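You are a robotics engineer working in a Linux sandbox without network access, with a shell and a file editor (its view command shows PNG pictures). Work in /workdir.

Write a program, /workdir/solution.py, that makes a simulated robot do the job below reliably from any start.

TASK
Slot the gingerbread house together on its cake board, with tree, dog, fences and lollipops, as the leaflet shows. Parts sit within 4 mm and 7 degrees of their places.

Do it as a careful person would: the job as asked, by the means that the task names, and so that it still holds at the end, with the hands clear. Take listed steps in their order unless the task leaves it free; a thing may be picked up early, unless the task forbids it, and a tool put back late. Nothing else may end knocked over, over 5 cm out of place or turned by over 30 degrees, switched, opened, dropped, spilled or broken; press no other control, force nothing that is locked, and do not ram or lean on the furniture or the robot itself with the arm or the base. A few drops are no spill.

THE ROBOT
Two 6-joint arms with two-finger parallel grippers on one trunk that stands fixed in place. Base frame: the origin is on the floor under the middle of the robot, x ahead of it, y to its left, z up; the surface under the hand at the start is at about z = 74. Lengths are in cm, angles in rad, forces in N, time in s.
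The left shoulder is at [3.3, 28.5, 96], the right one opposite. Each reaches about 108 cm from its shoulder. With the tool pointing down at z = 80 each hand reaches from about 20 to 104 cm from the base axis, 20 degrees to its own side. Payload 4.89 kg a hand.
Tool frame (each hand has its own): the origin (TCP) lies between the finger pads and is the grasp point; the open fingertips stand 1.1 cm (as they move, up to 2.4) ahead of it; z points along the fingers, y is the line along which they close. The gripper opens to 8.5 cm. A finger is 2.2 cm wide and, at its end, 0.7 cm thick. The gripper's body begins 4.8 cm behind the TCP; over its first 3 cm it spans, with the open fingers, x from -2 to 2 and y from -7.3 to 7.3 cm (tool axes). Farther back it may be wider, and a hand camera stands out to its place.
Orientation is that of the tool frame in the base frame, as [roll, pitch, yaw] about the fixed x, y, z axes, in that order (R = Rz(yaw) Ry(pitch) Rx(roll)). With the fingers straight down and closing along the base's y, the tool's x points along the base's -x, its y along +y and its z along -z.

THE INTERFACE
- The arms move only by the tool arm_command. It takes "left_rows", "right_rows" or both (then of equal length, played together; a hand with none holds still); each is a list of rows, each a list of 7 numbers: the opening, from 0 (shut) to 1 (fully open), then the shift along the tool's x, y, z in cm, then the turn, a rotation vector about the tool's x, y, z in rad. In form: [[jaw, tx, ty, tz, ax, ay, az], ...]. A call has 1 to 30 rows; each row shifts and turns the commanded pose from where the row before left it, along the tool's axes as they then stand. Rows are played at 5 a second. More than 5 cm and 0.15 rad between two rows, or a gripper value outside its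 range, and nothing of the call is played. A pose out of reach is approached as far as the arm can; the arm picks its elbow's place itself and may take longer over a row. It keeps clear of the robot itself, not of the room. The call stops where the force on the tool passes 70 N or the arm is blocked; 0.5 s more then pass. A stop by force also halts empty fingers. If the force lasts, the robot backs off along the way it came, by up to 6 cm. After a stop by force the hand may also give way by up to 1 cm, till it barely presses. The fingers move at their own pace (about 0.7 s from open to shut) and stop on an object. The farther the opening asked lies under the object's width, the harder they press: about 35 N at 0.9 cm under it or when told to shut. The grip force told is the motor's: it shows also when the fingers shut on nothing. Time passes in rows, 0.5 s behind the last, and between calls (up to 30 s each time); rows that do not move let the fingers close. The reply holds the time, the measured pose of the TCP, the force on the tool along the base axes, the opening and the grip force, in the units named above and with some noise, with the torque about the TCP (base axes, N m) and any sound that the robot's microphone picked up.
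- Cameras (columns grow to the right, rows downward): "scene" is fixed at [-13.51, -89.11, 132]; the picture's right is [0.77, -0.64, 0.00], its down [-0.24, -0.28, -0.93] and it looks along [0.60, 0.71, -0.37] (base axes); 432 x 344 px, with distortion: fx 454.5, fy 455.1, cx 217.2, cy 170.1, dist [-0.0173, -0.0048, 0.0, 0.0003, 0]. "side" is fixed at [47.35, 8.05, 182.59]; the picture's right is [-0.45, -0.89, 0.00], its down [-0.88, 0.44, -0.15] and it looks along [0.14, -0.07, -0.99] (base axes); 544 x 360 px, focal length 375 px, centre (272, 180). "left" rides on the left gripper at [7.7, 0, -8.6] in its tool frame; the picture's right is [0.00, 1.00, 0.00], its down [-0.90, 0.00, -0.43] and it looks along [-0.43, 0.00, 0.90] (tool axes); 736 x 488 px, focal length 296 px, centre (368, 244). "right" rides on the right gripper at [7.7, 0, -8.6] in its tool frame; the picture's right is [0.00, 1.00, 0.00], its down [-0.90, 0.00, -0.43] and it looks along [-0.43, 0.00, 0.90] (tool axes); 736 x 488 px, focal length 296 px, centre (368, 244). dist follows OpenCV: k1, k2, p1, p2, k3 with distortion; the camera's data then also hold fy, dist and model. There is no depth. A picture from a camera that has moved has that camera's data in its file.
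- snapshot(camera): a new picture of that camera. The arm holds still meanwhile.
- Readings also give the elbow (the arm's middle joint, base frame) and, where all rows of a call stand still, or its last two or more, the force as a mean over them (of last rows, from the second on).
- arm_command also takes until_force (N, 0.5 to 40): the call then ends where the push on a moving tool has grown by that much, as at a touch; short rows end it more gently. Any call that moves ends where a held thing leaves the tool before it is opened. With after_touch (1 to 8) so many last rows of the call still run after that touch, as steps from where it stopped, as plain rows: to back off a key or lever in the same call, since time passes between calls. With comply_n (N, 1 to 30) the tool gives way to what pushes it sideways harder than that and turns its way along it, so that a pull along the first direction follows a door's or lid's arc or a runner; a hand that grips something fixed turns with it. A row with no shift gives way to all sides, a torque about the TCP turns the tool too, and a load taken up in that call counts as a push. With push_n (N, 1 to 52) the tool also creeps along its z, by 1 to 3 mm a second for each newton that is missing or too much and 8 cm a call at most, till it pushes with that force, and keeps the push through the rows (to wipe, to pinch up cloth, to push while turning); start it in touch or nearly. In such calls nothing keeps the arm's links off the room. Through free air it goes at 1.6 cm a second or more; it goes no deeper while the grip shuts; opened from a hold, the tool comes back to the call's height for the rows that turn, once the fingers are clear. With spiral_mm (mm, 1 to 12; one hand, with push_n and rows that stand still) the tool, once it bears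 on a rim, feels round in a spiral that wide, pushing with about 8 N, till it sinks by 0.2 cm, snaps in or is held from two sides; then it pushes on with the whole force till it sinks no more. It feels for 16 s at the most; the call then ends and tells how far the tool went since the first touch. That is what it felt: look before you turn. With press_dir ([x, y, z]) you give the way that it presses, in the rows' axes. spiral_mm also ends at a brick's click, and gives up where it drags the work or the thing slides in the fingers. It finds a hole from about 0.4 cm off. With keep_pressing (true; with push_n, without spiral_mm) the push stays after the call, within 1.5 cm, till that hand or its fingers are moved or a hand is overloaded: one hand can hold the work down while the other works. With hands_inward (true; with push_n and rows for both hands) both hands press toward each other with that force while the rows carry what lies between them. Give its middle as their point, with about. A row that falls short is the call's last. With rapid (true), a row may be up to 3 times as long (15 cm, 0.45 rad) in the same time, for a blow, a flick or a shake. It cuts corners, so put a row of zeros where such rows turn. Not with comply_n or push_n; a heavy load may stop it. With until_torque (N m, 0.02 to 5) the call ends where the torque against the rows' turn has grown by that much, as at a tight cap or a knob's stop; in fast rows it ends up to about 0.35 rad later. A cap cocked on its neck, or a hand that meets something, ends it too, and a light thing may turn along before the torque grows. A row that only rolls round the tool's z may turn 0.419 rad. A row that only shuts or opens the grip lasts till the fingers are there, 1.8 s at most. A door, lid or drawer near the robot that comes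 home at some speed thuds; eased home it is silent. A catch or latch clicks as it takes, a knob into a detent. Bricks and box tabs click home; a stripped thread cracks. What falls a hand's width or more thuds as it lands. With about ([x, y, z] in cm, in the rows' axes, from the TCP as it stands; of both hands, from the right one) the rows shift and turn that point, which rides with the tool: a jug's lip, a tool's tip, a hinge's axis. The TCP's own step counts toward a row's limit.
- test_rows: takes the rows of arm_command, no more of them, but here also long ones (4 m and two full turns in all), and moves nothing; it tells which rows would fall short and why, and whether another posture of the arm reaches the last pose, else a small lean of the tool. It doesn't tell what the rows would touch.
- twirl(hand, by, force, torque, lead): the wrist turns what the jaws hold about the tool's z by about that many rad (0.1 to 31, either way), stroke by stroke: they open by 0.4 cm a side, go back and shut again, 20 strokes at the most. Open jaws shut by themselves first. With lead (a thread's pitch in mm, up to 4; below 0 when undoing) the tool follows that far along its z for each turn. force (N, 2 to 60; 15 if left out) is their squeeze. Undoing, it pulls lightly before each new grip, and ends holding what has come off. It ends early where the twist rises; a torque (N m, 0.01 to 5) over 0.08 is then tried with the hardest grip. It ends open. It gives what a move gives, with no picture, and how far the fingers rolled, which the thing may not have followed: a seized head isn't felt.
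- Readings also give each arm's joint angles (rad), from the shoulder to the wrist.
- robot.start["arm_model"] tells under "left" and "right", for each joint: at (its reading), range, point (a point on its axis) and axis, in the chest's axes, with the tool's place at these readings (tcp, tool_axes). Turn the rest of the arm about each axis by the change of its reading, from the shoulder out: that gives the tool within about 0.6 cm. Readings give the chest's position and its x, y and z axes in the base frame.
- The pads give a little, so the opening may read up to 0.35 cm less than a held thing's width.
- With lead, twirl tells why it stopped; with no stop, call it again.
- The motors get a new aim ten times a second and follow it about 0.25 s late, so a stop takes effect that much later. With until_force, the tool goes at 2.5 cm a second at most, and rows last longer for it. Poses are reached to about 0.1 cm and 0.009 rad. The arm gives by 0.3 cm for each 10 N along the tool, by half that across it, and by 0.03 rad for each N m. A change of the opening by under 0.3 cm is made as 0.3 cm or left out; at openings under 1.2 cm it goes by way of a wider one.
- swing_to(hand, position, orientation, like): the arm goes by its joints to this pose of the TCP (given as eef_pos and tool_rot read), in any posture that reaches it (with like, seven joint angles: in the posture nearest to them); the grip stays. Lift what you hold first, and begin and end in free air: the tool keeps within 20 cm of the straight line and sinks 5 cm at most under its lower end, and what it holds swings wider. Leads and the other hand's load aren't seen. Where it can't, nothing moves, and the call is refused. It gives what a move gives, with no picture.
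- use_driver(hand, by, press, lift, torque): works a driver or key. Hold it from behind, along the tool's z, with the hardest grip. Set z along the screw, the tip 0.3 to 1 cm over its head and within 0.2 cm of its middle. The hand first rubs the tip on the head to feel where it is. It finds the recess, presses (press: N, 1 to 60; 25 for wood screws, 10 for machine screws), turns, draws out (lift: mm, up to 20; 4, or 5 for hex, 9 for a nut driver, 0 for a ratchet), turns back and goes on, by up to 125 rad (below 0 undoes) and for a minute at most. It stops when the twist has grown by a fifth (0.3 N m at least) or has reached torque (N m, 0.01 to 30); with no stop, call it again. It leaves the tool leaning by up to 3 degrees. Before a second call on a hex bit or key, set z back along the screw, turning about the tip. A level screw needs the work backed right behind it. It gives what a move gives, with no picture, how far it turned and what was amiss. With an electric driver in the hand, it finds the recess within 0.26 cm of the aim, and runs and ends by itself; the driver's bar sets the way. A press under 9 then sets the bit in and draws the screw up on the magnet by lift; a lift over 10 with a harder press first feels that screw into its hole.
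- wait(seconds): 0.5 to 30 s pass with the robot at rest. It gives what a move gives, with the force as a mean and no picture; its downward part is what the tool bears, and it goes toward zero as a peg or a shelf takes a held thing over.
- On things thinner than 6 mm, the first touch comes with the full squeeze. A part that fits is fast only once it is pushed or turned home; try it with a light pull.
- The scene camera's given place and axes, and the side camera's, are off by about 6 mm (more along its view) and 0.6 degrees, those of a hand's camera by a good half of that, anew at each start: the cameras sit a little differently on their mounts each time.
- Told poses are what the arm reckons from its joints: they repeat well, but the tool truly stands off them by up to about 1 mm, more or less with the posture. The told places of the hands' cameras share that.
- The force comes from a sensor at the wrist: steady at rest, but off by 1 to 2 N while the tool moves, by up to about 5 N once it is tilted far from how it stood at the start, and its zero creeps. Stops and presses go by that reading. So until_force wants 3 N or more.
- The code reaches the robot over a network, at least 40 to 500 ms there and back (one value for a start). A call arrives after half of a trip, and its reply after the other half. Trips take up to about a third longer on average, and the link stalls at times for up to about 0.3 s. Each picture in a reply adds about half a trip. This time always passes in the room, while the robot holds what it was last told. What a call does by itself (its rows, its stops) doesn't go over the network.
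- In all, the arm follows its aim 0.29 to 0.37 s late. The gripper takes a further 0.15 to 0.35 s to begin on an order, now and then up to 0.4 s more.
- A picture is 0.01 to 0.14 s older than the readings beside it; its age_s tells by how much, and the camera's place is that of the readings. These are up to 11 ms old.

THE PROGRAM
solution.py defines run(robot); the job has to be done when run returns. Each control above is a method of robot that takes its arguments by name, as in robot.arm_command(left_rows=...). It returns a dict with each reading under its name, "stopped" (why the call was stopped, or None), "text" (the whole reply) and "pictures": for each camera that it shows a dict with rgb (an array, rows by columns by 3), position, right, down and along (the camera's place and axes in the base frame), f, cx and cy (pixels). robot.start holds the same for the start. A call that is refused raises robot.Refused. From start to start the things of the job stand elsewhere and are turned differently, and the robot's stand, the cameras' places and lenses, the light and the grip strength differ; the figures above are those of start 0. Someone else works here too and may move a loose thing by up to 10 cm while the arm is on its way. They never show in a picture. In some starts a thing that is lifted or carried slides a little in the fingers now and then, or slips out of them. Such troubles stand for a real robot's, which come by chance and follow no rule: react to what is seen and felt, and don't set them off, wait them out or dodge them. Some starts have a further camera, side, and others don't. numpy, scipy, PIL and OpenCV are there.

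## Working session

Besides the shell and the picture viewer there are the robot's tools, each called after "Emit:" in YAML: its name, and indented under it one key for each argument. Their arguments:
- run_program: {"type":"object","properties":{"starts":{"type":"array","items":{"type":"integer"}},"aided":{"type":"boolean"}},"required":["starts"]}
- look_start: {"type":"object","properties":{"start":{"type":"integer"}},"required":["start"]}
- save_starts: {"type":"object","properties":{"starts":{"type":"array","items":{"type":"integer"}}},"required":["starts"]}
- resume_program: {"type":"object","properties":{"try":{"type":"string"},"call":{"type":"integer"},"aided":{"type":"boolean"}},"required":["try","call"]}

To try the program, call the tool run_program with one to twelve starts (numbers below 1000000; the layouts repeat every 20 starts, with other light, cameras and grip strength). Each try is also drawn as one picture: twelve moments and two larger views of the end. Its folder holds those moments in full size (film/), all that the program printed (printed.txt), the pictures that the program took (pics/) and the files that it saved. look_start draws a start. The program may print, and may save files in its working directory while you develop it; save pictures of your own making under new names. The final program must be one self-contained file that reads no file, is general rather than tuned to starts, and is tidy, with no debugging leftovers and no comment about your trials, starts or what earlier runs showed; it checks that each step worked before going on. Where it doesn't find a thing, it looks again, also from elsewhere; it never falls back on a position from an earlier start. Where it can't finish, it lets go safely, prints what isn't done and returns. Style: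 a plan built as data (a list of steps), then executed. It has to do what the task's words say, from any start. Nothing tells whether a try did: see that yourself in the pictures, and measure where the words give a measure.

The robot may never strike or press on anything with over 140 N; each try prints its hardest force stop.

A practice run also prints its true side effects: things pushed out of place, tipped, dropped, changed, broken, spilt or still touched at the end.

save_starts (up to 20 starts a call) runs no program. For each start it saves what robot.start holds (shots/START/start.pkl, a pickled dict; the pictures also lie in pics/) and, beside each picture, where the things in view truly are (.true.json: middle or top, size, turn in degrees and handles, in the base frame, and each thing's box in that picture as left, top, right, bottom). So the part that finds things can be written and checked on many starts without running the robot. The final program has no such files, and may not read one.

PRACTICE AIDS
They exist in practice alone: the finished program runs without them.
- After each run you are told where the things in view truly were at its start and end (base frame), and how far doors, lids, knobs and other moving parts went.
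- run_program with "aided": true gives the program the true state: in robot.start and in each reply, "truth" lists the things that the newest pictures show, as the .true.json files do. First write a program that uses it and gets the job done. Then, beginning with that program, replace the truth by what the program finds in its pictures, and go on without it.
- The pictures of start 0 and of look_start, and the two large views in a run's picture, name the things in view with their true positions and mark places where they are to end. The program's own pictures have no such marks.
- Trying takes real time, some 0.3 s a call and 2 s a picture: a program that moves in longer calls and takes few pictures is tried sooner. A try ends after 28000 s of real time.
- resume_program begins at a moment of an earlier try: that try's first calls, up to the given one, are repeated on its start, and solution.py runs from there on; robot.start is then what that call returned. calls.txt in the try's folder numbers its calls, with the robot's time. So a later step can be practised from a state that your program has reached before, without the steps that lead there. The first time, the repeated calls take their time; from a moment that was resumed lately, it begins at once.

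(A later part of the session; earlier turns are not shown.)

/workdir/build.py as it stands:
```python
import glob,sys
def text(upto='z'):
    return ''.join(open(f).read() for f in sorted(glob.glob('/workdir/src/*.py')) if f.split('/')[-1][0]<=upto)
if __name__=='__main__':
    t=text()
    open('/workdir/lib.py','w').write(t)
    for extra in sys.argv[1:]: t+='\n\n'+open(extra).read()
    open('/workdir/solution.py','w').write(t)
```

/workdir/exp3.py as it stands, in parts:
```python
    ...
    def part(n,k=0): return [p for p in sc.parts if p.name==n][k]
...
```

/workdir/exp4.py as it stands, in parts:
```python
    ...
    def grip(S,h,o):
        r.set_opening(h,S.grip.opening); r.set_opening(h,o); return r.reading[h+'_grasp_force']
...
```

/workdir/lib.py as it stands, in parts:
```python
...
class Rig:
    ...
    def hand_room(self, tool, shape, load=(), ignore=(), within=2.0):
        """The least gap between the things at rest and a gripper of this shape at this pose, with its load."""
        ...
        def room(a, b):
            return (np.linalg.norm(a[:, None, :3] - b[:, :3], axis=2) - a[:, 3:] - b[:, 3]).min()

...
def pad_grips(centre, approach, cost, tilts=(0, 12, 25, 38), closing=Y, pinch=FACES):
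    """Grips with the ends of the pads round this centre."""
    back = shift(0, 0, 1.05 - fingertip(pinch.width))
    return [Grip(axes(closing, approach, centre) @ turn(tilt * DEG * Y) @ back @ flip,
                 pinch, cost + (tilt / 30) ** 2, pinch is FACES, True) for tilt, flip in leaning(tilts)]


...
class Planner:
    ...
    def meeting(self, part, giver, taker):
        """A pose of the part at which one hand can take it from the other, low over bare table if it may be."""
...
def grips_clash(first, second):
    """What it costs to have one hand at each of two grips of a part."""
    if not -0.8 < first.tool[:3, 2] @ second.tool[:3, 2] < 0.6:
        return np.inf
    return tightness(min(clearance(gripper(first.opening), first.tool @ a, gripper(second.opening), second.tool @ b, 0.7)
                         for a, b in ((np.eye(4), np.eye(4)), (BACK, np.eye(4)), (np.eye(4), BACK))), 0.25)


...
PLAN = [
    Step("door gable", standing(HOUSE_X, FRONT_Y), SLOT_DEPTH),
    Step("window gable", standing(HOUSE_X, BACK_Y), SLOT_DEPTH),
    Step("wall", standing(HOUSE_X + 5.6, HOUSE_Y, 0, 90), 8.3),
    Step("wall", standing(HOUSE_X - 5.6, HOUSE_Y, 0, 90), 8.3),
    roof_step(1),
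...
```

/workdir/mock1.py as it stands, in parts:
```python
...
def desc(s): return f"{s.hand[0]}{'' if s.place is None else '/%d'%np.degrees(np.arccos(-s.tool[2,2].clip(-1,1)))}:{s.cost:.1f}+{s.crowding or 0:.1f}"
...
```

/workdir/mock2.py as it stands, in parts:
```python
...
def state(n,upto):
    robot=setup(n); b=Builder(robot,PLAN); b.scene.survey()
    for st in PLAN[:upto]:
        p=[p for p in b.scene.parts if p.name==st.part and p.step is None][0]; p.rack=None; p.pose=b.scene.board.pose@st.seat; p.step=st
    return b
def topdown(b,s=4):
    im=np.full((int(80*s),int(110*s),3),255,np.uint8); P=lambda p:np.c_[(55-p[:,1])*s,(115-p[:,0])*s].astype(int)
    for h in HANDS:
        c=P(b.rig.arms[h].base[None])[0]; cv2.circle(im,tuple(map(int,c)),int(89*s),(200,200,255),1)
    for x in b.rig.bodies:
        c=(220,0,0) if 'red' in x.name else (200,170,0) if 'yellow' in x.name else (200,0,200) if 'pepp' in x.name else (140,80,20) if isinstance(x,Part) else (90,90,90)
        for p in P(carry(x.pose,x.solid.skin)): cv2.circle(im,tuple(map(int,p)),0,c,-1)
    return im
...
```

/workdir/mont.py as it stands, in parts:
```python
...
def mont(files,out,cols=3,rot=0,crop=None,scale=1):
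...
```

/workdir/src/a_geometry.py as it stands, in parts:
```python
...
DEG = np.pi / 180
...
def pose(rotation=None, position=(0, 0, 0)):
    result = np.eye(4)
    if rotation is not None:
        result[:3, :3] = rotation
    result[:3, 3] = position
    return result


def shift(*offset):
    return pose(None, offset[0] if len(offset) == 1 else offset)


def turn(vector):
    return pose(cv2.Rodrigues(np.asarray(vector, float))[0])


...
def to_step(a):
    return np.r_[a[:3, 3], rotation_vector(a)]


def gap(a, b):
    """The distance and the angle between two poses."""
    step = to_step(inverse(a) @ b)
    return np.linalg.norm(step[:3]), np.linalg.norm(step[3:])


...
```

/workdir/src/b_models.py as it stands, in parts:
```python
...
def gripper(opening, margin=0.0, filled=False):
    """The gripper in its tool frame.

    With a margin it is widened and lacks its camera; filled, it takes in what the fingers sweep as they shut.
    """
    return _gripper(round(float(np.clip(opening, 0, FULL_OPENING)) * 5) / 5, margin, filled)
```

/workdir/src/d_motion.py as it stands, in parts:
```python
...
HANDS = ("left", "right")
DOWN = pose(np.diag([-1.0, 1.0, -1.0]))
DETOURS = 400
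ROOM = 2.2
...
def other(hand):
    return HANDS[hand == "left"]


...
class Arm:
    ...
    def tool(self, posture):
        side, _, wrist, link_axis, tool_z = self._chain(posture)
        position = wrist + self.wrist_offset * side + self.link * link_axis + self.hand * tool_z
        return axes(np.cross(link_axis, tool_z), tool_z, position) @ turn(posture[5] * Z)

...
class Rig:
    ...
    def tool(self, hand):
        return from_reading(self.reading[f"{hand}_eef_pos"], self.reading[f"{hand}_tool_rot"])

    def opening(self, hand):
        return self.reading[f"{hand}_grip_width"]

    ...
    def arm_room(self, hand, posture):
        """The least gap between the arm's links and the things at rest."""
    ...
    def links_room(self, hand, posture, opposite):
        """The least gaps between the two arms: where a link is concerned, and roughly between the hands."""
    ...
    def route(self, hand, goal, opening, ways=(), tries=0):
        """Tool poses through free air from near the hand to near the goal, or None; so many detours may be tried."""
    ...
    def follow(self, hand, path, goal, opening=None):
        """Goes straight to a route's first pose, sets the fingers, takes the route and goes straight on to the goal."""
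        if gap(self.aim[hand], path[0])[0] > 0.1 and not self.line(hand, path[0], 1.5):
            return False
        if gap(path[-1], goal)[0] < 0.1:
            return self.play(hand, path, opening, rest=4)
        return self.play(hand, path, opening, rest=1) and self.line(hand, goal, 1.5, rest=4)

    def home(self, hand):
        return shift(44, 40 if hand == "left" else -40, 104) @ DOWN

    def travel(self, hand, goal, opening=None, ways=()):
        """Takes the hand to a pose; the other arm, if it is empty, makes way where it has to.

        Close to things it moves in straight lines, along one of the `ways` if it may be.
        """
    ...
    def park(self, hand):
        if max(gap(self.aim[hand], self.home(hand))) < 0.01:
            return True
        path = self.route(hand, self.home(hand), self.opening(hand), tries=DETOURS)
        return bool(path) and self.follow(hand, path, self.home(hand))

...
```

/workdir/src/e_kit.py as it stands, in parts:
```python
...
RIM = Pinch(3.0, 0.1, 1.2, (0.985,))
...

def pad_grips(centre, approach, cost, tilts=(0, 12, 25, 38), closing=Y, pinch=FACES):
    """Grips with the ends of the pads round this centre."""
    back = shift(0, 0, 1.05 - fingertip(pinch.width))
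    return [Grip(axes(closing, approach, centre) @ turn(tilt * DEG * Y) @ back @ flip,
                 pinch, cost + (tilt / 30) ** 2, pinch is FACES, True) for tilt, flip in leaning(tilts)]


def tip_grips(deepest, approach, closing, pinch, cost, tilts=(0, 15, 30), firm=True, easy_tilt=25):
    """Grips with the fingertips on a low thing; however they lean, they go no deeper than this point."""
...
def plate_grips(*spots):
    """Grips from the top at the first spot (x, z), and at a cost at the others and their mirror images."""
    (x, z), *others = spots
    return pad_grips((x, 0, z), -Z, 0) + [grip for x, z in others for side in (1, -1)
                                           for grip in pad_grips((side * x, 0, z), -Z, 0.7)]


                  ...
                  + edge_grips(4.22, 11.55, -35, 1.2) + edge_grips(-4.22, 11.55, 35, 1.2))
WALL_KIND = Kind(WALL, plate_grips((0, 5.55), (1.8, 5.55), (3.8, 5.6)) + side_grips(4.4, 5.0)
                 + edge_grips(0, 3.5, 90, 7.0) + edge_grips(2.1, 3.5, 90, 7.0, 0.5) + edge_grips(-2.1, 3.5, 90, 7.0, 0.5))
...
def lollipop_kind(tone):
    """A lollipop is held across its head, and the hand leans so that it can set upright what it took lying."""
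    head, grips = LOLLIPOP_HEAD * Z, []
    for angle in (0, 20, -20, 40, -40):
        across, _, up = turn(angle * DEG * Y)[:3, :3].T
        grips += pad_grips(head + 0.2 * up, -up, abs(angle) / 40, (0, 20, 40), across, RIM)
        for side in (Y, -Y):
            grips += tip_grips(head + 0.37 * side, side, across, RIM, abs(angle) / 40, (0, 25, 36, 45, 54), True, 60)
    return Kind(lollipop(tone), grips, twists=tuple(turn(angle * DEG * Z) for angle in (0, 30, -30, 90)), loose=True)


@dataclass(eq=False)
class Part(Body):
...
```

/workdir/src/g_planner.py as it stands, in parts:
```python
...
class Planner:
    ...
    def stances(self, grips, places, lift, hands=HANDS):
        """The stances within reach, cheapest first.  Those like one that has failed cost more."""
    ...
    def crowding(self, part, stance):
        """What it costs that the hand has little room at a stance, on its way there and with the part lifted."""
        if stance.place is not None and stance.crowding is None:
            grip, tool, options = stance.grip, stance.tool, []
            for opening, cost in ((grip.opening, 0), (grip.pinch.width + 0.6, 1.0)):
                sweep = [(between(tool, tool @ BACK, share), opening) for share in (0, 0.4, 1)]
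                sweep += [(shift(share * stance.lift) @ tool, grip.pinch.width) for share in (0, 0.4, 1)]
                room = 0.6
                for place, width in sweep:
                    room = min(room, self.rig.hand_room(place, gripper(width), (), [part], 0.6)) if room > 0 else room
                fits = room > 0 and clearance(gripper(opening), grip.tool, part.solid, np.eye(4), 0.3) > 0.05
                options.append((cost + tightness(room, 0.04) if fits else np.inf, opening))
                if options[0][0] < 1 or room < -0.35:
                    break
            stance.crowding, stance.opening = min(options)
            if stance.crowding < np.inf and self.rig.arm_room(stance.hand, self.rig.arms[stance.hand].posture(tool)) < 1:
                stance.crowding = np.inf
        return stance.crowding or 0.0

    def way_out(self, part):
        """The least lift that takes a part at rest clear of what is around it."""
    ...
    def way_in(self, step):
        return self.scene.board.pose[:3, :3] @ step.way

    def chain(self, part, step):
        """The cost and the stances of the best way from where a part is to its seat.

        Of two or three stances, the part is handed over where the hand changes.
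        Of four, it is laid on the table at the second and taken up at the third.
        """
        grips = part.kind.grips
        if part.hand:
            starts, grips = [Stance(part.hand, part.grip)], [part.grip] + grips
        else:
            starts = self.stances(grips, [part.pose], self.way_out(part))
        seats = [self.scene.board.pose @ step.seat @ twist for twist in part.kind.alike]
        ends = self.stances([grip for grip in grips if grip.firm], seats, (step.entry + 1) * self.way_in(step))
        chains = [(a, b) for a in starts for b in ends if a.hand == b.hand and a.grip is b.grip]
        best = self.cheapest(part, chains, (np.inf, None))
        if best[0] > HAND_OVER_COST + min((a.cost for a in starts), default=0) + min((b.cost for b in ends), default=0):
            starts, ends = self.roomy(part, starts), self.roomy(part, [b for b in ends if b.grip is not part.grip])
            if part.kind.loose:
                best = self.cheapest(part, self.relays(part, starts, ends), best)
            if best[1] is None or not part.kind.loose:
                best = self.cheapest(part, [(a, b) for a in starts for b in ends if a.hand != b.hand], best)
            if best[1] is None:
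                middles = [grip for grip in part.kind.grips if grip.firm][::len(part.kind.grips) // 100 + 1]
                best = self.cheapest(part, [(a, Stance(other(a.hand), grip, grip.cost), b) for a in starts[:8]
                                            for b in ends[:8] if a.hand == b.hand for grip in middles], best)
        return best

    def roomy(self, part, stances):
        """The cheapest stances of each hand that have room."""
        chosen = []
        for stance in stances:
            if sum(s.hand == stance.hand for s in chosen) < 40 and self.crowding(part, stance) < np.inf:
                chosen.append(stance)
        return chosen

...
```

```bash
cd /workdir && cat mock1.py mock2.py mock3.py devrun.py && cat src/b_models.py
```

```text
import sys,time,lib
from mock0 import *
from dv import truth_bodies
def setup(n):
    robot=Mock(n); T=robot.start['truth']
    def survey(s):
        B=truth_bodies(T); s.board.pose=B['cake board'].pose; s.racks[0].pose=B['garden rack'].pose; s.racks[1].pose=B['house rack'].pose
        s.leaflet.pose=pickle.load(open('leaflets.pkl','rb'))[n%20]
        s.table=cv2.convexHull(np.float32([(40,-62),(40,62),(125,62),(125,-62)]))
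        roofs=[B['roof panel'].pose,B["roof panel'"].pose]
        s.rig.bodies=[s.board,s.leaflet]+s.racks
        for p in s.parts:
            if p.rack: p.pose=p.rack.pose@p.slot
            elif 'roof' in p.name: p.pose=roofs.pop()
            s.rig.bodies+=[p]*(p.pose is not None)
        for p in s.parts:
            if p.pose is None:
                t=[t for t in T if t['name']==p.name][0]; best=[]
                for yaw in (0,180,90,270):
                    for sg in (1,-1):
                        if 'stick' in p.name:
                            if yaw%180: continue
                            P=shift(t['centre'])@turn((t['yaw']+yaw)*DEG*Z)@turn(sg*t['tilt']*DEG*X)
                        else:
                            if yaw%180: continue
                            P=shift(t['centre'])@turn((t['yaw']+yaw)*DEG*Z)@turn(sg*t['tilt']*DEG*X)@shift(0,0,-3.7)
                        best.append((min(min(clearance(p.solid,P,b.solid,b.pose,.0) for b in s.rig.bodies),carry(P,p.solid.skin)[:,2].min()-74),len(best),P))
                p.pose=max(best)[2]; s.rig.bodies.append(p)
    Scene.survey=survey
    Scene.choose=lambda *a,**k:True
    Scene.has_moved=lambda *a,**k:False
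    Scene.adjust=lambda *a,**k:Match(100,100)
    Scene.gauge=lambda *a,**k:None
    Builder.holds=lambda *a:True
    Builder.pinch=lambda s,h,p,o:s.rig.set_opening(h,p.width) or True
    return robot
def desc(s): return f"{s.hand[0]}{'' if s.place is None else '/%d'%np.degrees(np.arccos(-s.tool[2,2].clip(-1,1)))}:{s.cost:.1f}+{s.crowding or 0:.1f}"
old=Builder.stances
def stances(s,part,step):
    c=old(s,part,step)
    if not part.hand and (len(c)>2 or c[0].hand!=c[1].hand or sum(x.cost+(x.crowding or 0) for x in c)>3.5): print(f' {part.name[:6]}[',' '.join(map(desc,c)),']',end='',sep='')
    return c
Builder.stances=stances
if __name__=='__main__':
    for n in map(int,sys.argv[1:]):
        t=time.time(); robot=setup(n); lib.ATTEMPTS=4; print('START',n,end=''); run(robot); print(f'calls {robot.calls} pics {robot.pics} sim {robot.r["time"]:.0f} cpu {time.time()-t:.0f}',flush=True)
from mock1 import *
from mont import mont
def state(n,upto):
    robot=setup(n); b=Builder(robot,PLAN); b.scene.survey()
    for st in PLAN[:upto]:
        p=[p for p in b.scene.parts if p.name==st.part and p.step is None][0]; p.rack=None; p.pose=b.scene.board.pose@st.seat; p.step=st
    return b
def topdown(b,s=4):
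    im=np.full((int(80*s),int(110*s),3),255,np.uint8); P=lambda p:np.c_[(55-p[:,1])*s,(115-p[:,0])*s].astype(int)
    for h in HANDS:
        c=P(b.rig.arms[h].base[None])[0]; cv2.circle(im,tuple(map(int,c)),int(89*s),(200,200,255),1)
    for x in b.rig.bodies:
        c=(220,0,0) if 'red' in x.name else (200,170,0) if 'yellow' in x.name else (200,0,200) if 'pepp' in x.name else (140,80,20) if isinstance(x,Part) else (90,90,90)
        for p in P(carry(x.pose,x.solid.skin)): cv2.circle(im,tuple(map(int,p)),0,c,-1)
    return im
if __name__=='__main__':
    ims=[]
    for n in range(20):
        b=state(n,0); im=topdown(b); 
        for k,st in enumerate(PLAN):
            p=[p for p in b.scene.parts if p.name==st.part][0]
            for q in carry(b.scene.board.pose@st.seat,p.solid.skin)[::2]: cv2.circle(im,(int((55-q[1])*4),int((115-q[0])*4)),0,(0,150,0),-1)
        cv2.putText(im,str(n),(5,20),0,.7,(0,0,0),2); ims.append(im)
    mont(ims,'pics/a.png',4)
from mock2 import *
first=int(sys.argv[1]); last=int(sys.argv[2]); lib.ATTEMPTS=2
for n in map(int,sys.argv[3:]):
    t=time.time(); b=state(n,first); print(n,end=' ')
    for h in HANDS: b.rig.park(h)
    try:
        for st in PLAN[first:last]: b.carry_out(st)
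    except Trouble as e: print('FAIL',e,end='')
    print(' cpu %.0f'%(time.time()-t),flush=True)
import pickle as _pk, time as _tm, re as _re, traceback as _tb
np.set_printoptions(precision=2,suppress=True,linewidth=200)
_LOG=[]; _S=dict(calls=0,depth=0,rig=None,builder=None); _F=open('trace.txt','w')
def _t(*a): print(f"[{_S['calls']}]"+' '*_S['depth'],*a,file=_F,flush=True)
def _d(a,b):
    s=to_step(inverse(a)@b); return f"{s[:3].round(2)}{np.degrees(s[3:]).round(1)}".replace('  ',' ')
def _desc(s): return f"{s.hand[0]}{'' if s.place is None else '/%d'%np.degrees(np.arccos(-s.tool[2,2].clip(-1,1)))}:w{s.grip.pinch.width}:{s.cost:.1f}+{s.crowding or 0:.1f}"
class _Robot:
    def __init__(s,r): s.r=r; s.start=r.start; s.Refused=r.Refused
    def snapshot(s,**k): _S['calls']+=1; return s.r.snapshot(**k)
    def arm_command(s,**k):
        _S['calls']+=1; r=s.r.arm_command(**k); h='left' if 'left_rows' in k else 'right'
        o={a:b for a,b in k.items() if 'rows' not in a and a!='press_dir'}
        extra=[l for l in r['text'].split('\n') if l.strip() and not _re.match(r'(time|left_|right_|chest|truth)',l)]
        if r['stopped'] or any('ound' in l or 'heard' in l for l in extra):
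            _t('cmd',h,o,'pos',np.array(r[h+'_eef_pos']),'F',np.array(r[h+'_contact_force']),'w',r[h+'_grip_width'],'|',(r['stopped'] or '')[:60],'|',' '.join(extra)[:260] if 'push_n' in o or not r['stopped'] or 'ound' in r['text'] else '')
        _S['last']=r; return r
_oldview=Rig.view
def _view(self,hand,picture=None):
    v=_oldview(self,hand,picture); sc=_S['builder'].scene
    _LOG.append(dict(hand=hand,call=_S['calls'] if picture is None else 0,f=v.focal,tools=v.tools,openings=v.openings,mount=v.mount.pose.copy(),nominal=self.nominal[hand],gains=v.mount.gains,time=self.reading['time'],
        bodies=[(k,b.name,b.pose.copy(),b.hand,b in self.bodies) for k,b in enumerate([sc.board,sc.leaflet]+sc.racks+sc.parts) if b.pose is not None],truth=self.reading.get('truth')))
    v.number=len(_LOG)-1
    return v
Rig.view=_view
_oldfit=fit
def fit(views,free,*a,**k):
    first={b:b.pose for b in free}; m=_oldfit(views,free,*a,**k)
    _t('fit',[v.number for v in views] if len(views)<7 else len(views),*[f"{b.name} {m[b].found}/{m[b].expected}={m[b].share:.2f} {_d(first[b],b.pose)}" for b in free])
    return m
def _wrap(cls,name,before=None,after=None):
    old=getattr(cls,name)
    def new(s,*a,**k):
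        _t(name,*(before(s,*a,**k) if before else ())); _S['depth']+=1
        try: r=old(s,*a,**k)
        except Trouble as e: _t('TROUBLE',e); raise
        finally: _S['depth']-=1
        if after: _t(' ->',*after(s,r,*a,**k))
        return r
    setattr(cls,name,new)
def _truth(rig,body):
    key={'wall':'gingerbread wall','dog':'gingerbread dog','fence':'gingerbread fence'}.get(body.name,body.name)
    T=[t for t in rig.reading.get('truth') or [] if t['name']==key]
    if not T or body.pose is None: return ()
    m=carry(rig.where(body),body.solid.middle); t=min(T,key=lambda t:np.linalg.norm(m-t['centre']))
    return 'vs truth',(m-t['centre']).round(2),'tilt',t['tilt']
_n=lambda s,*a,**k:[x.name for x in a if isinstance(x,Body)]+[x for x in a if isinstance(x,str)]
_wrap(Builder,'carry_out',lambda s,st:(st.part,'t=%.0f cpu=%.0f'%(s.rig.reading['time'],_tm.process_time())))
_wrap(Builder,'stances',None,lambda s,r,*a:map(_desc,r))
_wrap(Builder,'grasp',_n,lambda s,r,h,*a:('width',s.rig.opening(h),'grip',s.rig.grip_force(h),s.rig.force(h)))
_wrap(Builder,'lay_down',_n,lambda s,r,*a:(r,)); _wrap(Builder,'set_in',_n,lambda s,r,*a:(r,))
_wrap(Builder,'hand_over',_n)
_oldlower=Builder.lower
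def _lower(s,part,step,goal):
    rig=s.rig; seat=goal@part.pose; notes=[]; play=rig.play; hand=part.hand; f0=rig.force(hand)
    def spy(h,poses,*a,**k):
        r=play(h,poses,*a,**k)
        if k.get('rest'):
            st=to_step(inverse(seat)@rig.where(part)); f=(rig.force(h)-f0)@seat[:3,:3]
            notes.append(f"    {st[0]:5.2f} {st[1]:5.2f} {st[2]:5.2f} rot {np.degrees(st[3:]).round(2)} F {f.round(1)} g {rig.grip_force(h)}")
        return r
    rig.play=spy; _t('lower',part.name)
    try: return _oldlower(s,part,step,goal)
    finally: del rig.play; print('\n'.join(notes),file=_F,flush=True)
Builder.lower=_lower
_wrap(Builder,'is_seated',_n,lambda s,r,v,p:(r,*_truth(s.rig,p)))
_wrap(Builder,'inspect'); _wrap(Builder,'recover')
_wrap(Scene,'locate',_n,lambda s,r,p:(p.middle,*_truth(s.rig,p)))
_wrap(Scene,'hunt',_n); _wrap(Scene,'find_holder',_n,lambda s,r,v,b:(r,)); _wrap(Scene,'find_part',_n,lambda s,r,v,p:(r,*_truth(s.rig,p)))
_wrap(Scene,'has_moved',_n,lambda s,r,*a:(r,))
_wrap(Scene,'gauge',_n,lambda s,r,v,p,**k:_truth(s.rig,p))
_wrap(Scene,'survey',None,lambda s,r:('leaflet',None if s.leaflet.pose is None else (s.leaflet.middle,np.degrees(to_step(s.leaflet.pose)[5])),*_truth(s.rig,s.leaflet),[_d(s.rig.nominal[h],s.rig.mounts[h].pose) for h in HANDS]))
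_init=Builder.__init__
def _newinit(s,robot,plan): _S['builder']=s; _init(s,robot,plan)
Builder.__init__=_newinit
_run=run
def run(robot):
    try: _run(_Robot(robot))
    except Exception: _t(_tb.format_exc()); raise
    finally: _t('end cpu',_tm.process_time()); _pk.dump(_LOG,open('log.pkl','wb'))


# ------------------------------------------------- the kit and the gripper

TABLE = 74.0
THICK = 0.7
SLOT_DEPTH = 1.4
BOARD_TOP = 2.6
RACK_TOP = 2.0
RACK_DEPTH = 1.5
PITCH = 35 * DEG


def plate(*rings, tone="biscuit"):
    """A biscuit standing on the middle of its lower edge, its faces toward +y and -y."""
    return Solid([Prism(rings, -THICK / 2, THICK / 2, tone, UPRIGHT)], 0.3)


GABLE = plate(mirrored([(7.0, 0), (7.2, 0.3), (7.2, 8.16), (6.2, 8.86), (6.0, 8.4), (6.0, 5.0), (5.2, 5.0),
                        (5.2, 9.1), (5.05, 9.66), (4.1, 10.33), (4.58, 11.05), (4.56, 11.45), (4.02, 11.83),
                        (3.65, 11.72), (3.12, 11.02), (0, 13.2)]))
WALL = plate(mirrored([(0, 0), (3.4, 0), (3.6, 0.5), (3.6, 3.5), (4.4, 3.5), (4.4, 0.5), (4.6, 0), (5.7, 0),
                       (5.7, 7.0)]))
FORKED_HALF = plate(mirrored([(3.0, 0), (3.2, 0.3), (3.2, 2.2), (2.1, 4.0), (2.65, 4.0), (1.45, 6.4), (1.95, 6.4),
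                              (1.0, 8.4), (0.6, 8.4), (0.4, 7.9), (0.4, 5.2)]), tone="fir")
POINTED_HALF = plate(mirrored([(0, 3.8), (0.4, 3.8), (0.4, 0.5), (0.6, 0), (3.2, 0), (3.2, 0.7), (2.1, 2.5),
                               (2.65, 2.5), (1.45, 4.9), (1.95, 4.9), (0.75, 7.0), (1.2, 7.0), (0, 9.4)]), tone="fir")
DOG = plate([(-2.6, 0), (2.6, 0), (2.8, 0.3), (2.8, 1.6), (2.0, 1.6), (2.1, 3.8), (3.0, 5.1), (2.6, 5.3), (1.7, 4.4),
             (-0.8, 4.4), (-0.95, 5.6), (-1.3, 6.7), (-1.9, 6.0), (-3.4, 5.3), (-3.3, 4.6), (-2.2, 4.4), (-2.0, 1.6),
             (-2.8, 1.6), (-2.8, 0.3)], box(-1.1, 1.1, 1.6, 2.8))
FENCE = plate(mirrored([(2.6, 0), (2.8, 0.3), (2.8, 3.6), (1.93, 4.5), (0.96, 3.6), (0, 4.5)]))
ROOF = Solid([Prism([clipped(8.6, 12.8, 0.15), centred(0, 4, 1.3, 1.0), centred(0, -4, 1.3, 1.0)],
                    0, THICK, "biscuit"),
              Prism([circle(0, 0, 1.0)], THICK, 1.9), Prism([circle(0, 0, 0.7)], 1.9, 2.6)], 0.4)
STICK = Solid([Prism([circle(0, 0, 0.7)], -5.5, 5.5, "mint", UPRIGHT)])
LOLLIPOP_HEAD = 5.9


def lollipop(tone):
    """A lollipop standing on its tip, its faces toward +y and -y."""
    return Solid([Prism([circle(0, LOLLIPOP_HEAD, 1.48, 32)], -0.4, 0.4, tone, UPRIGHT),
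                  Prism([circle(0, 0, 0.3)], 0.0, 4.45, "stem"),
                  Prism([circle(0, LOLLIPOP_HEAD, 1.0, 8)], -0.5, 0.5, None, UPRIGHT)], 0.25)


HOUSE_X, FRONT_Y, BACK_Y = 6.0, -1.2, 6.8
BOARD_SLOTS = [(HOUSE_X, FRONT_Y, 14.5), (HOUSE_X, BACK_Y, 14.5), (-10.5, 5.2, 6.5), (-7.5, -2.2, 5.7),
               (-11.8, -8.2, 5.7), (-5.0, -8.2, 5.7)]
BOARD_HOLES = [(1.6, -7.8), (10.4, -7.8)]
BOARD_SWEETS = [(HOUSE_X, -4.4), (HOUSE_X, -6.8), (HOUSE_X, -9.2)]
BOARD = Solid([Prism([clipped(32, 21, 0.3)] + [centred(x, y, length, 0.75) for x, y, length in BOARD_SLOTS]
                     + [circle(x, y, 0.35, 12) for x, y in BOARD_HOLES], -SLOT_DEPTH, 0, "white", creases=True),
               Prism([clipped(32.6, 21.6, 0.3)], -BOARD_TOP, -SLOT_DEPTH)]
              + [Prism([circle(x, y, 0.9, 8)], 0, 0.2) for x, y in BOARD_SWEETS], 0.5)


def rack(rows, holes=()):
    rings = [centred(0, 0, 17, 20)] + [centred(0, y, 15.1, 0.82) for y in rows] + [circle(*h, 0.35, 12) for h in holes]
    return Solid([Prism(rings, -RACK_DEPTH, 0, "wood", creases=True),
                  Prism([centred(0, 0, 17, 20)], -RACK_TOP, -RACK_DEPTH)], 0.6)


HOUSE_ROWS, GARDEN_ROWS = (-7.5, -2.5, 2.5, 7.5), (-8.0, -4.0, 0.0, 4.0)
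HOUSE_RACK = rack(HOUSE_ROWS)
GARDEN_RACK = rack(GARDEN_ROWS, [(-4, 8), (4, 8)])

LEAFLET = Solid([Prism([[(0, 0), (19.3, 0), (16.0, 26.5), (14.5, 26.5)]], -21, 21, None, UPRIGHT)], 0.7)
SHEET = Solid([Prism([box(0, 30.2, -21, 21)], -0.1, 0, "paper", turn(-61.3 * DEG * Y)[:3, :3])], 1.0)

FULL_OPENING = 8.5


def fingertip(opening):
    """How far the fingertips stand ahead of the TCP."""
    return np.sqrt(33.05 - (opening / 2 - 0.55) ** 2) - 3.33


def link(a, b, radius):
    a, b = np.array(a), np.array(b)
    along = unit(b - a) * radius
    across = np.array([-along[1], along[0]])
    return [a - along / 2 + across, a - along, a - along / 2 - across,
            b + along / 2 - across, b + along, b + along / 2 + across]


@functools.lru_cache(None)
def _gripper(opening, margin, filled):
    y, tip = opening / 2, fingertip(opening)
    pivot, outer = np.array([y + 0.77, tip - 4.45]), np.array([y + 2.57, tip - 5.1])
    swing = np.arctan2(3.7, 4.4) - np.arctan2(pivot[0] - 1.32, pivot[1] + 7.76)
    knee = np.array([3.06, -8.36]) + 3.17 * np.array([np.cos(swing - 0.12), np.sin(swing - 0.12)])
    finger = [(box(y, y + 0.7 + margin, tip - 3.8, tip + margin), 1.1),
              ([(y + 0.6, tip - 0.6), (y + 1.1 + margin, tip - 0.6), (y + 1.5 + margin, tip - 1.3),
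                (y + 1.6 + margin, tip - 3.6), (y + 3.0 + margin, tip - 4.7), (y + 0.6, tip - 5.0)], 0.75),
              (link(pivot, (1.32, -7.76), 0.65 + margin), 1.95),
              (link(outer, knee, 0.6 + margin), 1.35),
              (link(knee, (3.06, -8.36), 0.65 + margin), 0.9)]
    prisms = [Prism([np.array(ring) * (side, 1)], -half - margin, half + margin, None, SIDEWAYS)
              for ring, half in finger for side in (1, -1)]
    prisms += [Prism([centred(0, 0, 6.0 + 2 * margin, 7.5)], -9.5, -6.5 + margin),
               Prism([circle(0, 0, 3.9, 12)], -20, -9.5)]
    if not margin:
        prisms += [Prism([box(6.3, 10.6, -2.2, 2.2)], -12.6, -7.9), Prism([box(3, 7, -1, 1)], -13.5, -10.5)]
    if filled:
        prisms += [Prism([centred(0, 0, 2.2, opening + 1)], -6.5, fingertip(0))]
    return Solid(prisms, 0.8)


def gripper(opening, margin=0.0, filled=False):
    """The gripper in its tool frame.

    With a margin it is widened and lacks its camera; filled, it takes in what the fingers sweep as they shut.
    """
    return _gripper(round(float(np.clip(opening, 0, FULL_OPENING)) * 5) / 5, margin, filled)
```

```bash
cd /workdir && cat mont.py && python3 -c "
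from mont import mont
import cv2,numpy as np
ims=[cv2.imread(f'shots/{n}/pics/000_scene.png')[:,:,::-1] for n in (0,5,12,15,3,8)]
mont(ims,'pics/a.png',3)
"; cat mock0.py
```

```text
import sys
from PIL import Image
def mont(files,out,cols=3,rot=0,crop=None,scale=1):
    ims=[Image.open(f).convert('RGB') if isinstance(f,str) else Image.fromarray(f) for f in files]
    if rot: ims=[i.rotate(rot) for i in ims]
    if crop: ims=[i.crop(crop) for i in ims]
    if scale!=1: ims=[i.resize((int(i.width*scale),int(i.height*scale)),Image.LANCZOS) for i in ims]
    w=max(i.width for i in ims); h=max(i.height for i in ims)
    W=Image.new('RGB',(w*min(cols,len(ims)),h*((len(ims)+cols-1)//cols)))
    for k,i in enumerate(ims): W.paste(i,((k%cols)*w,(k//cols)*h))
    W.save(out)
import pickle,glob,json,copy,sys
from lib import *
def truth_of(s):
    T={}
    for f in sorted(glob.glob(f'/workdir/shots/{s}/pics/*.true.json')):
        j=json.load(open(f))
        for t in (j if isinstance(j,list) else j['things']): T.setdefault((t['name'],tuple(t['centre'])),t)
    return list(T.values())
def rpy(R): return [np.arctan2(R[2,1],R[2,2]),-np.arcsin(np.clip(R[2,0],-1,1)),np.arctan2(R[1,0],R[0,0])]
class Mock:
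    class Refused(Exception): pass
    def __init__(s,n):
        s.start=pickle.load(open(f'/workdir/shots/{n}/start.pkl','rb')); s.start['truth']=truth_of(n)
        s.r={k:v for k,v in s.start.items() if k not in('pictures','arm_model')}
        s.T={h:from_reading(s.r[h+'_eef_pos'],s.r[h+'_tool_rot']) for h in HANDS}
        s.M={h:inverse(s.T[h])@Rig._camera(s.start['pictures'][h]) for h in HANDS}; s.calls=0; s.pics=0
    def reading(s,stopped=None):
        for h in HANDS: s.r[h+'_eef_pos']=list(s.T[h][:3,3]); s.r[h+'_tool_rot']=rpy(s.T[h])
        s.r['stopped']=stopped; return dict(s.r)
    def arm_command(s,left_rows=(),right_rows=(),**o):
        s.calls+=1
        for h,rows in(('left',left_rows),('right',right_rows)):
            assert len(rows)<=30
            for w in rows:
                assert 0<=w[0]<=1 and np.linalg.norm(w[1:4])<=5 and np.linalg.norm(w[4:])<=.15
                s.T[h]=s.T[h]@from_step(np.array(w[1:])); s.r[h+'_grip_width']=w[0]*8.5; s.r['time']+=.2
        return s.reading()
    def snapshot(s,camera):
        s.pics+=1; p=dict(s.start['pictures'][camera]); C=s.T[camera]@s.M[camera]
        p.update(position=C[:3,3],right=C[:3,0],down=C[:3,1],along=C[:3,2]); return {'pictures':{camera:p}}
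```

View /workdir/pics/a.png

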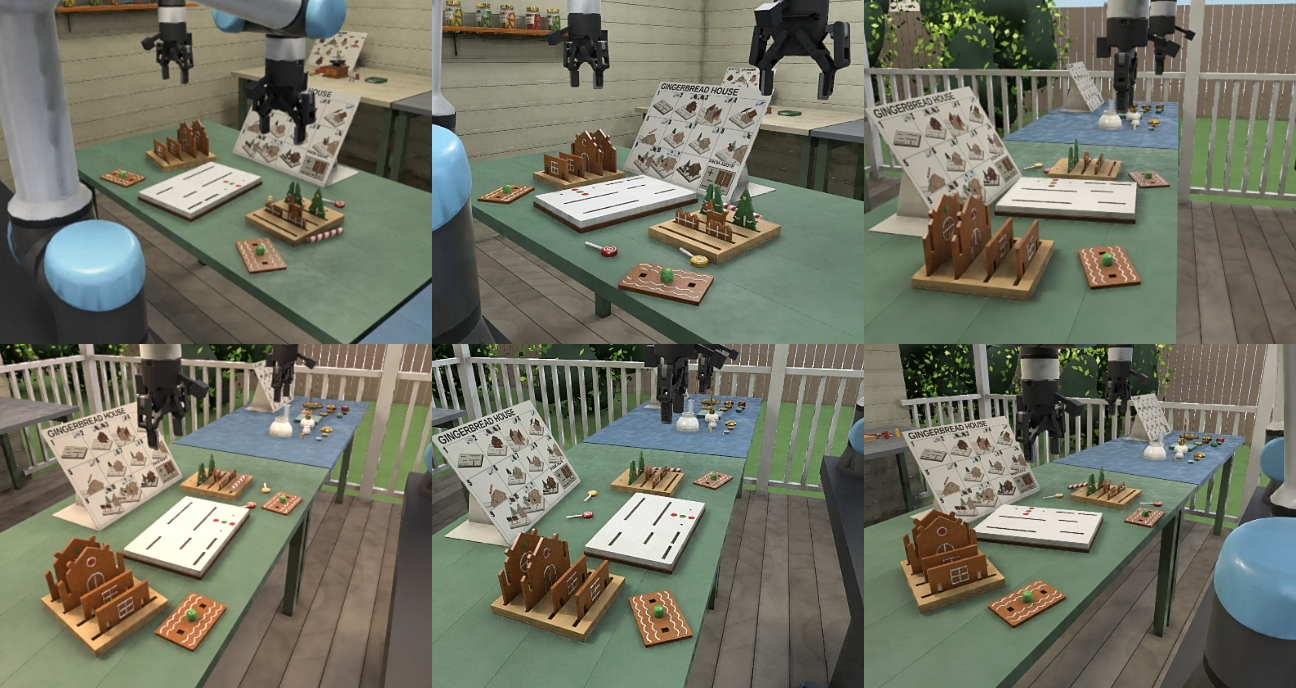

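```bash
cd /workdir && python3 - <<'E'
import re
p='src/d_motion.py'; s=open(p).read()
s=s.replace('''    def home(self, hand):
        return shift(44, 40 if hand == "left" else -40, 104) @ DOWN
''','''    def home(self, hand):
        return shift(44, 40 if hand == "left" else -40, 104) @ DOWN

    def berth(self, hand):
        """Where a hand waits so that the other can reach across."""
        return shift(40, 58 if hand == "left" else -58, 106) @ DOWN
''')
s=s.replace('''        if max(gap(self.aim[hand], self.home(hand))) < 0.01:
            return True
        path = self.route(hand, self.home(hand), self.opening(hand), tries=DETOURS)
        return bool(path) and self.follow(hand, path, self.home(hand))''','''        if max(gap(self.aim[hand], self.berth(hand))) < 0.01:
            return True
        path = self.route(hand, self.berth(hand), self.opening(hand), tries=DETOURS)
        return bool(path) and self.follow(hand, path, self.berth(hand))

    def has_room(self, hand, tool):
        """Whether the arm's links clear the things at rest and the other arm in its berth."""
        posture, name = self.arms[hand].posture(tool), other(hand)
        return self.arm_room(hand, posture) > 1 and min(
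            self.links_room(hand, posture, self.arms[name].posture(self.berth(name)))) > ROOM + 1''')
open(p,'w').write(s)
p='src/g_planner.py'; s=open(p).read()
s=s.replace('''            if stance.crowding < np.inf and self.rig.arm_room(stance.hand, self.rig.arms[stance.hand].posture(tool)) < 1:''','''            if stance.crowding < np.inf and not self.rig.has_room(stance.hand, tool):''')
open(p,'w').write(s)
E
python3 build.py devrun.py; python3 mock3.py 12 14 5 15 & 
cat > t20.py <<'E'
from mock2 import *
b=state(12,2); pl=b.planner
for h in HANDS: b.rig.park(h)
print('board',b.scene.board.pose[:3,3],np.degrees(to_step(b.scene.board.pose)[5]))
for st in PLAN[2:4]:
    for p in [p for p in b.scene.parts if p.name=='wall']:
        seats=[b.scene.board.pose@st.seat@t for t in p.kind.alike]
        starts=pl.roomy(p,pl.stances(p.kind.grips,[p.pose],pl.way_out(p)))
        ends=pl.roomy(p,pl.stances([g for g in p.kind.grips if g.firm],seats,(st.entry+1)*pl.way_in(st)))
        print(seats[0][:3,3].round(1),p.pose[:3,3].round(1),len(starts),len(ends),[desc(s)+str(s.grip.tool[:3,3].round(1))+str(s.grip.tool[:3,2].round(2)) for s in ends[:4]], {h:sum(s.hand==h for s in starts) for h in HANDS})
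        c=pl.chain(p,st); print(c[0],c[1] and list(map(desc,c[1])))
E
python3 t20.py; wait
```

```text
board [ 79.1 -10.5  76.6] 4.0
[90.5 -6.9 76.6] [83.4 22.9 74.5] 42 4 ['r/25:2.4+0.8[1.2 0.  6.8][ 0.42  0.   -0.91]', 'r/25:2.4+0.8[-1.2  0.   6.8][-0.42  0.   -0.91]', 'r/25:2.5+0.8[1.2 0.  6.8][ 0.42  0.   -0.91]', 'r/25:2.5+0.8[-1.2  0.   6.8][-0.42  0.   -0.91]'] {'left': 40, 'right': 2}
inf None
[90.5 -6.9 76.6] [78.4 22.7 74.5] 56 4 ['r/25:2.4+0.8[1.2 0.  6.8][ 0.42  0.   -0.91]', 'r/25:2.4+0.8[-1.2  0.   6.8][-0.42  0.   -0.91]', 'r/25:2.5+0.8[1.2 0.  6.8][ 0.42  0.   -0.91]', 'r/25:2.5+0.8[-1.2  0.   6.8][-0.42  0.   -0.91]'] {'left': 40, 'right': 16}
inf None
[79.3 -7.7 76.6] [83.4 22.9 74.5] 42 44 ['r/0:0.1+0.0[0.  0.  6.9][ 0.  0. -1.]', 'r/0:0.1+0.0[0.  0.  6.9][ 0.  0. -1.]', 'r/0:0.2+0.0[0.  0.  6.9][ 0.  0. -1.]', 'r/0:0.2+0.0[0.  0.  6.9][ 0.  0. -1.]'] {'left': 40, 'right': 2}
0.7149432361451944 ['l/11:0.4+0.0', 'l/11:0.3+0.0']
[79.3 -7.7 76.6] [78.4 22.7 74.5] 56 44 ['r/0:0.1+0.0[0.  0.  6.9][ 0.  0. -1.]', 'r/0:0.1+0.0[0.  0.  6.9][ 0.  0. -1.]', 'r/0:0.2+0.0[0.  0.  6.9][ 0.  0. -1.]', 'r/0:0.2+0.0[0.  0.  6.9][ 0.  0. -1.]'] {'left': 40, 'right': 16}
0.7146252838584786 ['l/11:0.4+0.0', 'l/11:0.3+0.0']
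5  red lo[l/36:1.3+1.9 l/54:2.2+0.0]yellow lollipop: no grip takes the yellow lollipop to its seat
yellow lollipop: no grip takes the yellow lollipop to its seat
FAIL the yellow lollipop can't be set in cpu 16
15  red lo[l/45:1.6+1.9 l/45:1.5+0.0] yellow[r/54:2.7+1.9 r/36:1.4+0.0] cpu 12
```

```bash
cd /workdir && cat > t20.py <<'E'
from mock2 import *
b=state(12,2); pl=b.planner
for h in HANDS: b.rig.park(h)
st=PLAN[2]; p=[p for p in b.scene.parts if p.name=='wall'][1]
seats=[b.scene.board.pose@st.seat@t for t in p.kind.alike]
for z in (5.55,6.0):
  for x in (0,0.5,0.9,1.3,1.8):
    for tilt in (12,15,18,21,25,30):
        ends=pl.roomy(p,pl.stances(pad_grips((x,0,z),-Z,0,(tilt,)),seats,(st.entry+1)*pl.way_in(st)))
        if not ends: continue
        out=[]
        for gx in (3.8,4.0,4.2,4.4):
            gs=[g for g in pad_grips((gx,0,5.6),-Z,0,(25,38,50))+pad_grips((-gx,0,5.6),-Z,0,(25,38,50))]
            out.append(round(min(grips_clash(g,e.grip) for g in gs for e in ends),1))
        print(z,x,tilt,desc(ends[0]),out)
E
python3 t20.py
```

```text
5.55 0 18 r/18:1.5+2.2 [0, 0, 0, 0]
5.55 0.5 18 r/18:1.5+0.3 [0, 0, 0, 0]
5.55 0.5 21 r/21:1.6+1.6 [0, 0, 0, 0]
5.55 0.9 21 r/21:1.6+0.1 [np.float64(1.2), np.float64(0.5), 0, 0]
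5.55 0.9 25 r/25:1.7+1.8 [np.float64(1.3), np.float64(0.6), 0, 0]
5.55 1.3 21 r/21:1.6+0.0 [inf, inf, np.float64(1.2), np.float64(0.5)]
5.55 1.3 25 r/25:1.7+0.3 [inf, inf, np.float64(1.3), np.float64(0.6)]
5.55 1.8 21 r/21:1.7+0.6 [inf, inf, inf, inf]
5.55 1.8 25 r/25:1.7+0.8 [inf, inf, inf, inf]
5.55 1.8 30 r/29:2.0+1.3 [inf, inf, inf, inf]
6.0 0 18 r/18:1.5+1.7 [0, 0, 0, 0]
6.0 0.5 21 r/21:1.6+0.9 [np.float64(0.4), 0, 0, 0]
6.0 0.9 21 r/21:1.6+0.0 [inf, np.float64(1.1), np.float64(0.4), 0]
6.0 0.9 25 r/25:1.7+1.0 [inf, np.float64(1.4), np.float64(0.7), 0]
6.0 1.3 21 r/21:1.7+0.0 [inf, inf, inf, np.float64(1.1)]
6.0 1.3 25 r/25:1.7+0.0 [inf, inf, inf, np.float64(1.4)]
6.0 1.3 30 r/29:2.0+2.1 [inf, inf, inf, np.float64(0.8)]
6.0 1.8 21 r/21:1.7+0.6 [inf, inf, inf, inf]
6.0 1.8 25 r/25:1.8+0.8 [inf, inf, inf, inf]
6.0 1.8 30 r/29:2.0+0.9 [inf, inf, inf, inf]
```

```bash
cd /workdir && python3 - <<'E'
p='src/e_kit.py'; s=open(p).read()
s=s.replace("tilts=(0, 12, 25, 38), closing=Y","tilts=(0, 12, 19, 26, 38), closing=Y")
s=s.replace("plate_grips((0, 5.55), (1.8, 5.55), (3.8, 5.6))","plate_grips((0, 5.55), (0.7, 5.55), (1.8, 5.55), (3.8, 5.6))")
open(p,'w').write(s)
E
python3 build.py devrun.py; python3 mock3.py 2 4 12 &
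cat > t20.py <<'E'
from mock2 import *
b=state(5,13); pl=b.planner; rig=b.rig
for h in HANDS: b.rig.park(h)
st=PLAN[13]; p=[p for p in b.scene.parts if p.name==st.part][0]
print(p.middle,p.pose[:3,2],b.scene.racks[0].pose[:3,3])
seats=[b.scene.board.pose@st.seat@t for t in p.kind.alike]
starts=pl.stances(p.kind.grips,[p.pose],pl.way_out(p))
print(len(starts),[(desc(s),round(rig.hand_room(s.tool,gripper(3.6),(),[p],.6),2),rig.has_room(s.hand,s.tool)) for s in starts if rig.hand_room(s.tool,gripper(3.6),(),[p],.6)>-0.1])
ends=pl.roomy(p,pl.stances([g for g in p.kind.grips if g.firm],seats,(st.entry+1)*pl.way_in(st)))
print(len(ends),[desc(s) for s in ends[:10]])
mont([topdown(b,8)],'pics/a.png')
E
python3 t20.py; wait
```

```text
[ 54.202 -29.492  74.5  ] [-0.242 -0.97   0.   ] [ 65.5 -25.5  76. ]
152 []
80 ['r/0:0.1+0.0', 'r/0:0.1+0.0', 'l/0:0.1+0.0', 'l/0:0.1+0.0', 'l/0:0.2+0.0', 'l/0:0.2+0.0', 'r/0:0.2+0.0', 'r/0:0.2+0.0', 'r/19:0.7+0.0', 'r/19:0.7+0.0']
12 wall: no grip takes the wall to its seat
wall: no grip takes the wall to its seat
FAIL the wall can't be set in cpu 12
```

View /workdir/pics/a.png

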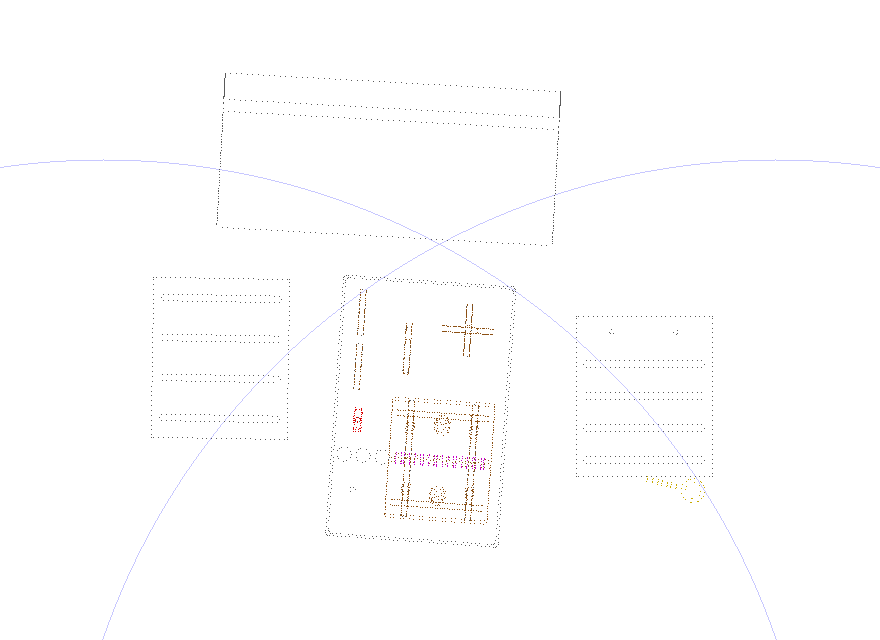

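```bash
cd /workdir && cat > t21.py <<'E'
from mock2 import *
b=state(12,2); pl=b.planner
for h in HANDS: b.rig.park(h)
st=PLAN[2]; p=[p for p in b.scene.parts if p.name=='wall'][1]
seats=[b.scene.board.pose@st.seat@t for t in p.kind.alike]
starts=pl.roomy(p,pl.stances(p.kind.grips,[p.pose],pl.way_out(p)))
ends=pl.roomy(p,pl.stances([g for g in p.kind.grips if g.firm],seats,(st.entry+1)*pl.way_in(st)))
print([desc(s)+str(s.grip.tool[:3,3].round(1)) for s in ends])
print([desc(s)+str(s.grip.tool[:3,3].round(1)) for s in starts if s.hand=='left'])
ok=[(a,e) for a in starts for e in ends if a.hand!=e.hand and grips_clash(a.grip,e.grip)<np.inf]
print(len(ok),[pl.meeting(p,a,e) is not None for a,e in ok[:10]])
E
python3 t21.py
```

```text
['r/18:2.3+0.0[0.3 0.  6.8]', 'r/18:2.3+0.0[-0.3  0.   6.8]', 'r/18:2.3+0.0[0.3 0.  6.8]', 'r/18:2.3+0.0[-0.3  0.   6.8]', 'r/25:2.5+0.8[1.2 0.  6.8]', 'r/25:2.5+0.8[-1.2  0.   6.8]', 'r/25:2.5+0.8[1.2 0.  6.8]', 'r/25:2.5+0.8[-1.2  0.   6.8]']
['l/0:0.1+0.0[0.  0.  6.9]', 'l/0:0.2+0.0[0.  0.  6.9]', 'l/11:0.4+0.0[0.3 0.  6.9]', 'l/11:0.4+0.0[-0.3  0.   6.9]', 'l/11:0.4+0.0[-0.3  0.   6.9]', 'l/11:0.4+0.0[0.3 0.  6.9]', 'l/18:0.7+0.0[0.4 0.  6.8]', 'l/18:0.7+0.0[-0.4  0.   6.8]', 'l/18:0.7+0.0[-0.4  0.   6.8]', 'l/18:0.7+0.0[0.4 0.  6.8]', 'l/0:0.8+0.0[3.8 0.  7. ]', 'l/0:0.8+0.0[1.8 0.  6.9]', 'l/0:0.8+0.0[0.7 0.  6.9]', 'l/0:0.8+0.0[-0.7  0.   6.9]', 'l/0:0.8+0.0[-1.8  0.   6.9]', 'l/0:0.8+0.0[-3.8  0.   7. ]', 'l/0:0.9+0.0[-3.8  0.   7. ]', 'l/0:0.9+0.0[-1.8  0.   6.9]', 'l/0:0.9+0.0[-0.7  0.   6.9]', 'l/0:0.9+0.0[0.7 0.  6.9]', 'l/0:0.9+0.0[1.8 0.  6.9]', 'l/0:0.9+0.0[3.8 0.  7. ]', 'l/11:1.1+0.0[4.1 0.  6.9]', 'l/11:1.1+0.0[2.1 0.  6.9]', 'l/11:1.1+0.0[1.  0.  6.9]', 'l/11:1.1+0.0[-0.4  0.   6.9]', 'l/11:1.1+0.0[-1.5  0.   6.9]', 'l/11:1.1+0.0[-3.5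  0.   6.9]', 'l/11:1.1+0.0[3.5 0.  6.9]', 'l/11:1.1+0.0[1.5 0.  6.9]', 'l/11:1.1+0.0[0.4 0.  6.9]', 'l/11:1.1+0.0[-1.   0.   6.9]', 'l/11:1.1+0.0[-2.1  0.   6.9]', 'l/11:1.1+0.0[-4.1  0.   6.9]', 'l/11:1.1+0.0[-4.1  0.   6.9]', 'l/11:1.1+0.0[-2.1  0.   6.9]', 'l/11:1.1+0.0[-1.   0.   6.9]', 'l/11:1.1+0.0[0.4 0.  6.9]', 'l/11:1.1+0.0[1.5 0.  6.9]', 'l/11:1.1+0.0[3.5 0.  6.9]']
0 []
```

```bash
cd /workdir && python3 - <<'E'
p='src/e_kit.py'; s=open(p).read()
s=s.replace('''(0, 25, 36, 45, 54), True, 60)
''','''(0, 25, 36, 45, 54), True, 60)
    for (angle, aside), sense, side in itertools.product(((54, 0.55), (61, 0.72), (68, 0.88)), (1, -1), (Y, -Y)):
        across, _, up = turn(sense * angle * DEG * Y)[:3, :3].T
        grips += tip_grips(head + 0.37 * side + aside * up, side, across, RIM, 3 * aside, (0,), False)
''')
s=s.replace('''    """A lollipop is held across its head, and the hand leans so that it can set upright what it took lying."""''','''    """A lollipop is held across its head, and the hand leans so that it can set upright what it took lying.

    One that lies close against something is taken almost along its stem, with the pads set aside to miss that.
    """''')
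open(p,'w').write(s)
p='src/g_planner.py'; s=open(p).read()
s=s.replace('''            starts, ends = self.roomy(part, starts), self.roomy(part, [b for b in ends if b.grip is not part.grip])
''','''            ends = self.roomy(part, [b for b in ends if b.grip is not part.grip], 40)
            starts = self.roomy(part, starts, 3200 // max(len(ends), 1))
''')
s=s.replace('''    def roomy(self, part, stances):
        """The cheapest stances of each hand that have room."""''','''    def roomy(self, part, stances, count):
        """The cheapest stances that have room, so many for each hand."""''')
s=s.replace("for s in chosen) < 40 and","for s in chosen) < count and")
open(p,'w').write(s)
E
python3 build.py devrun.py; (python3 mock3.py 2 4 12; python3 mock3.py 12 14 12) & python3 mock3.py 12 14 5; wait
```

```text
12  wall[l/38:3.1+0.0 r/18:2.3+0.0] cpu 19
5  red lo[l/36:1.3+1.9 l/54:2.2+0.0] yellow[r/0:1.7+1.9 l/19:0.8+0.0] cpu 25
12  red lo[r/0:2.2+1.9 l/19:1.3+0.0] yellow[r/36:1.0+1.9 r/54:2.1+0.0] cpu 18
```

```bash
cd /workdir && cp lib.py /tmp/lib_snapshot.py && (nohup python3 mock1.py 8 9 10 11 12 13 14 15 16 17 18 > mock_a.txt 2>&1 &)
```

```text
(no output)
```

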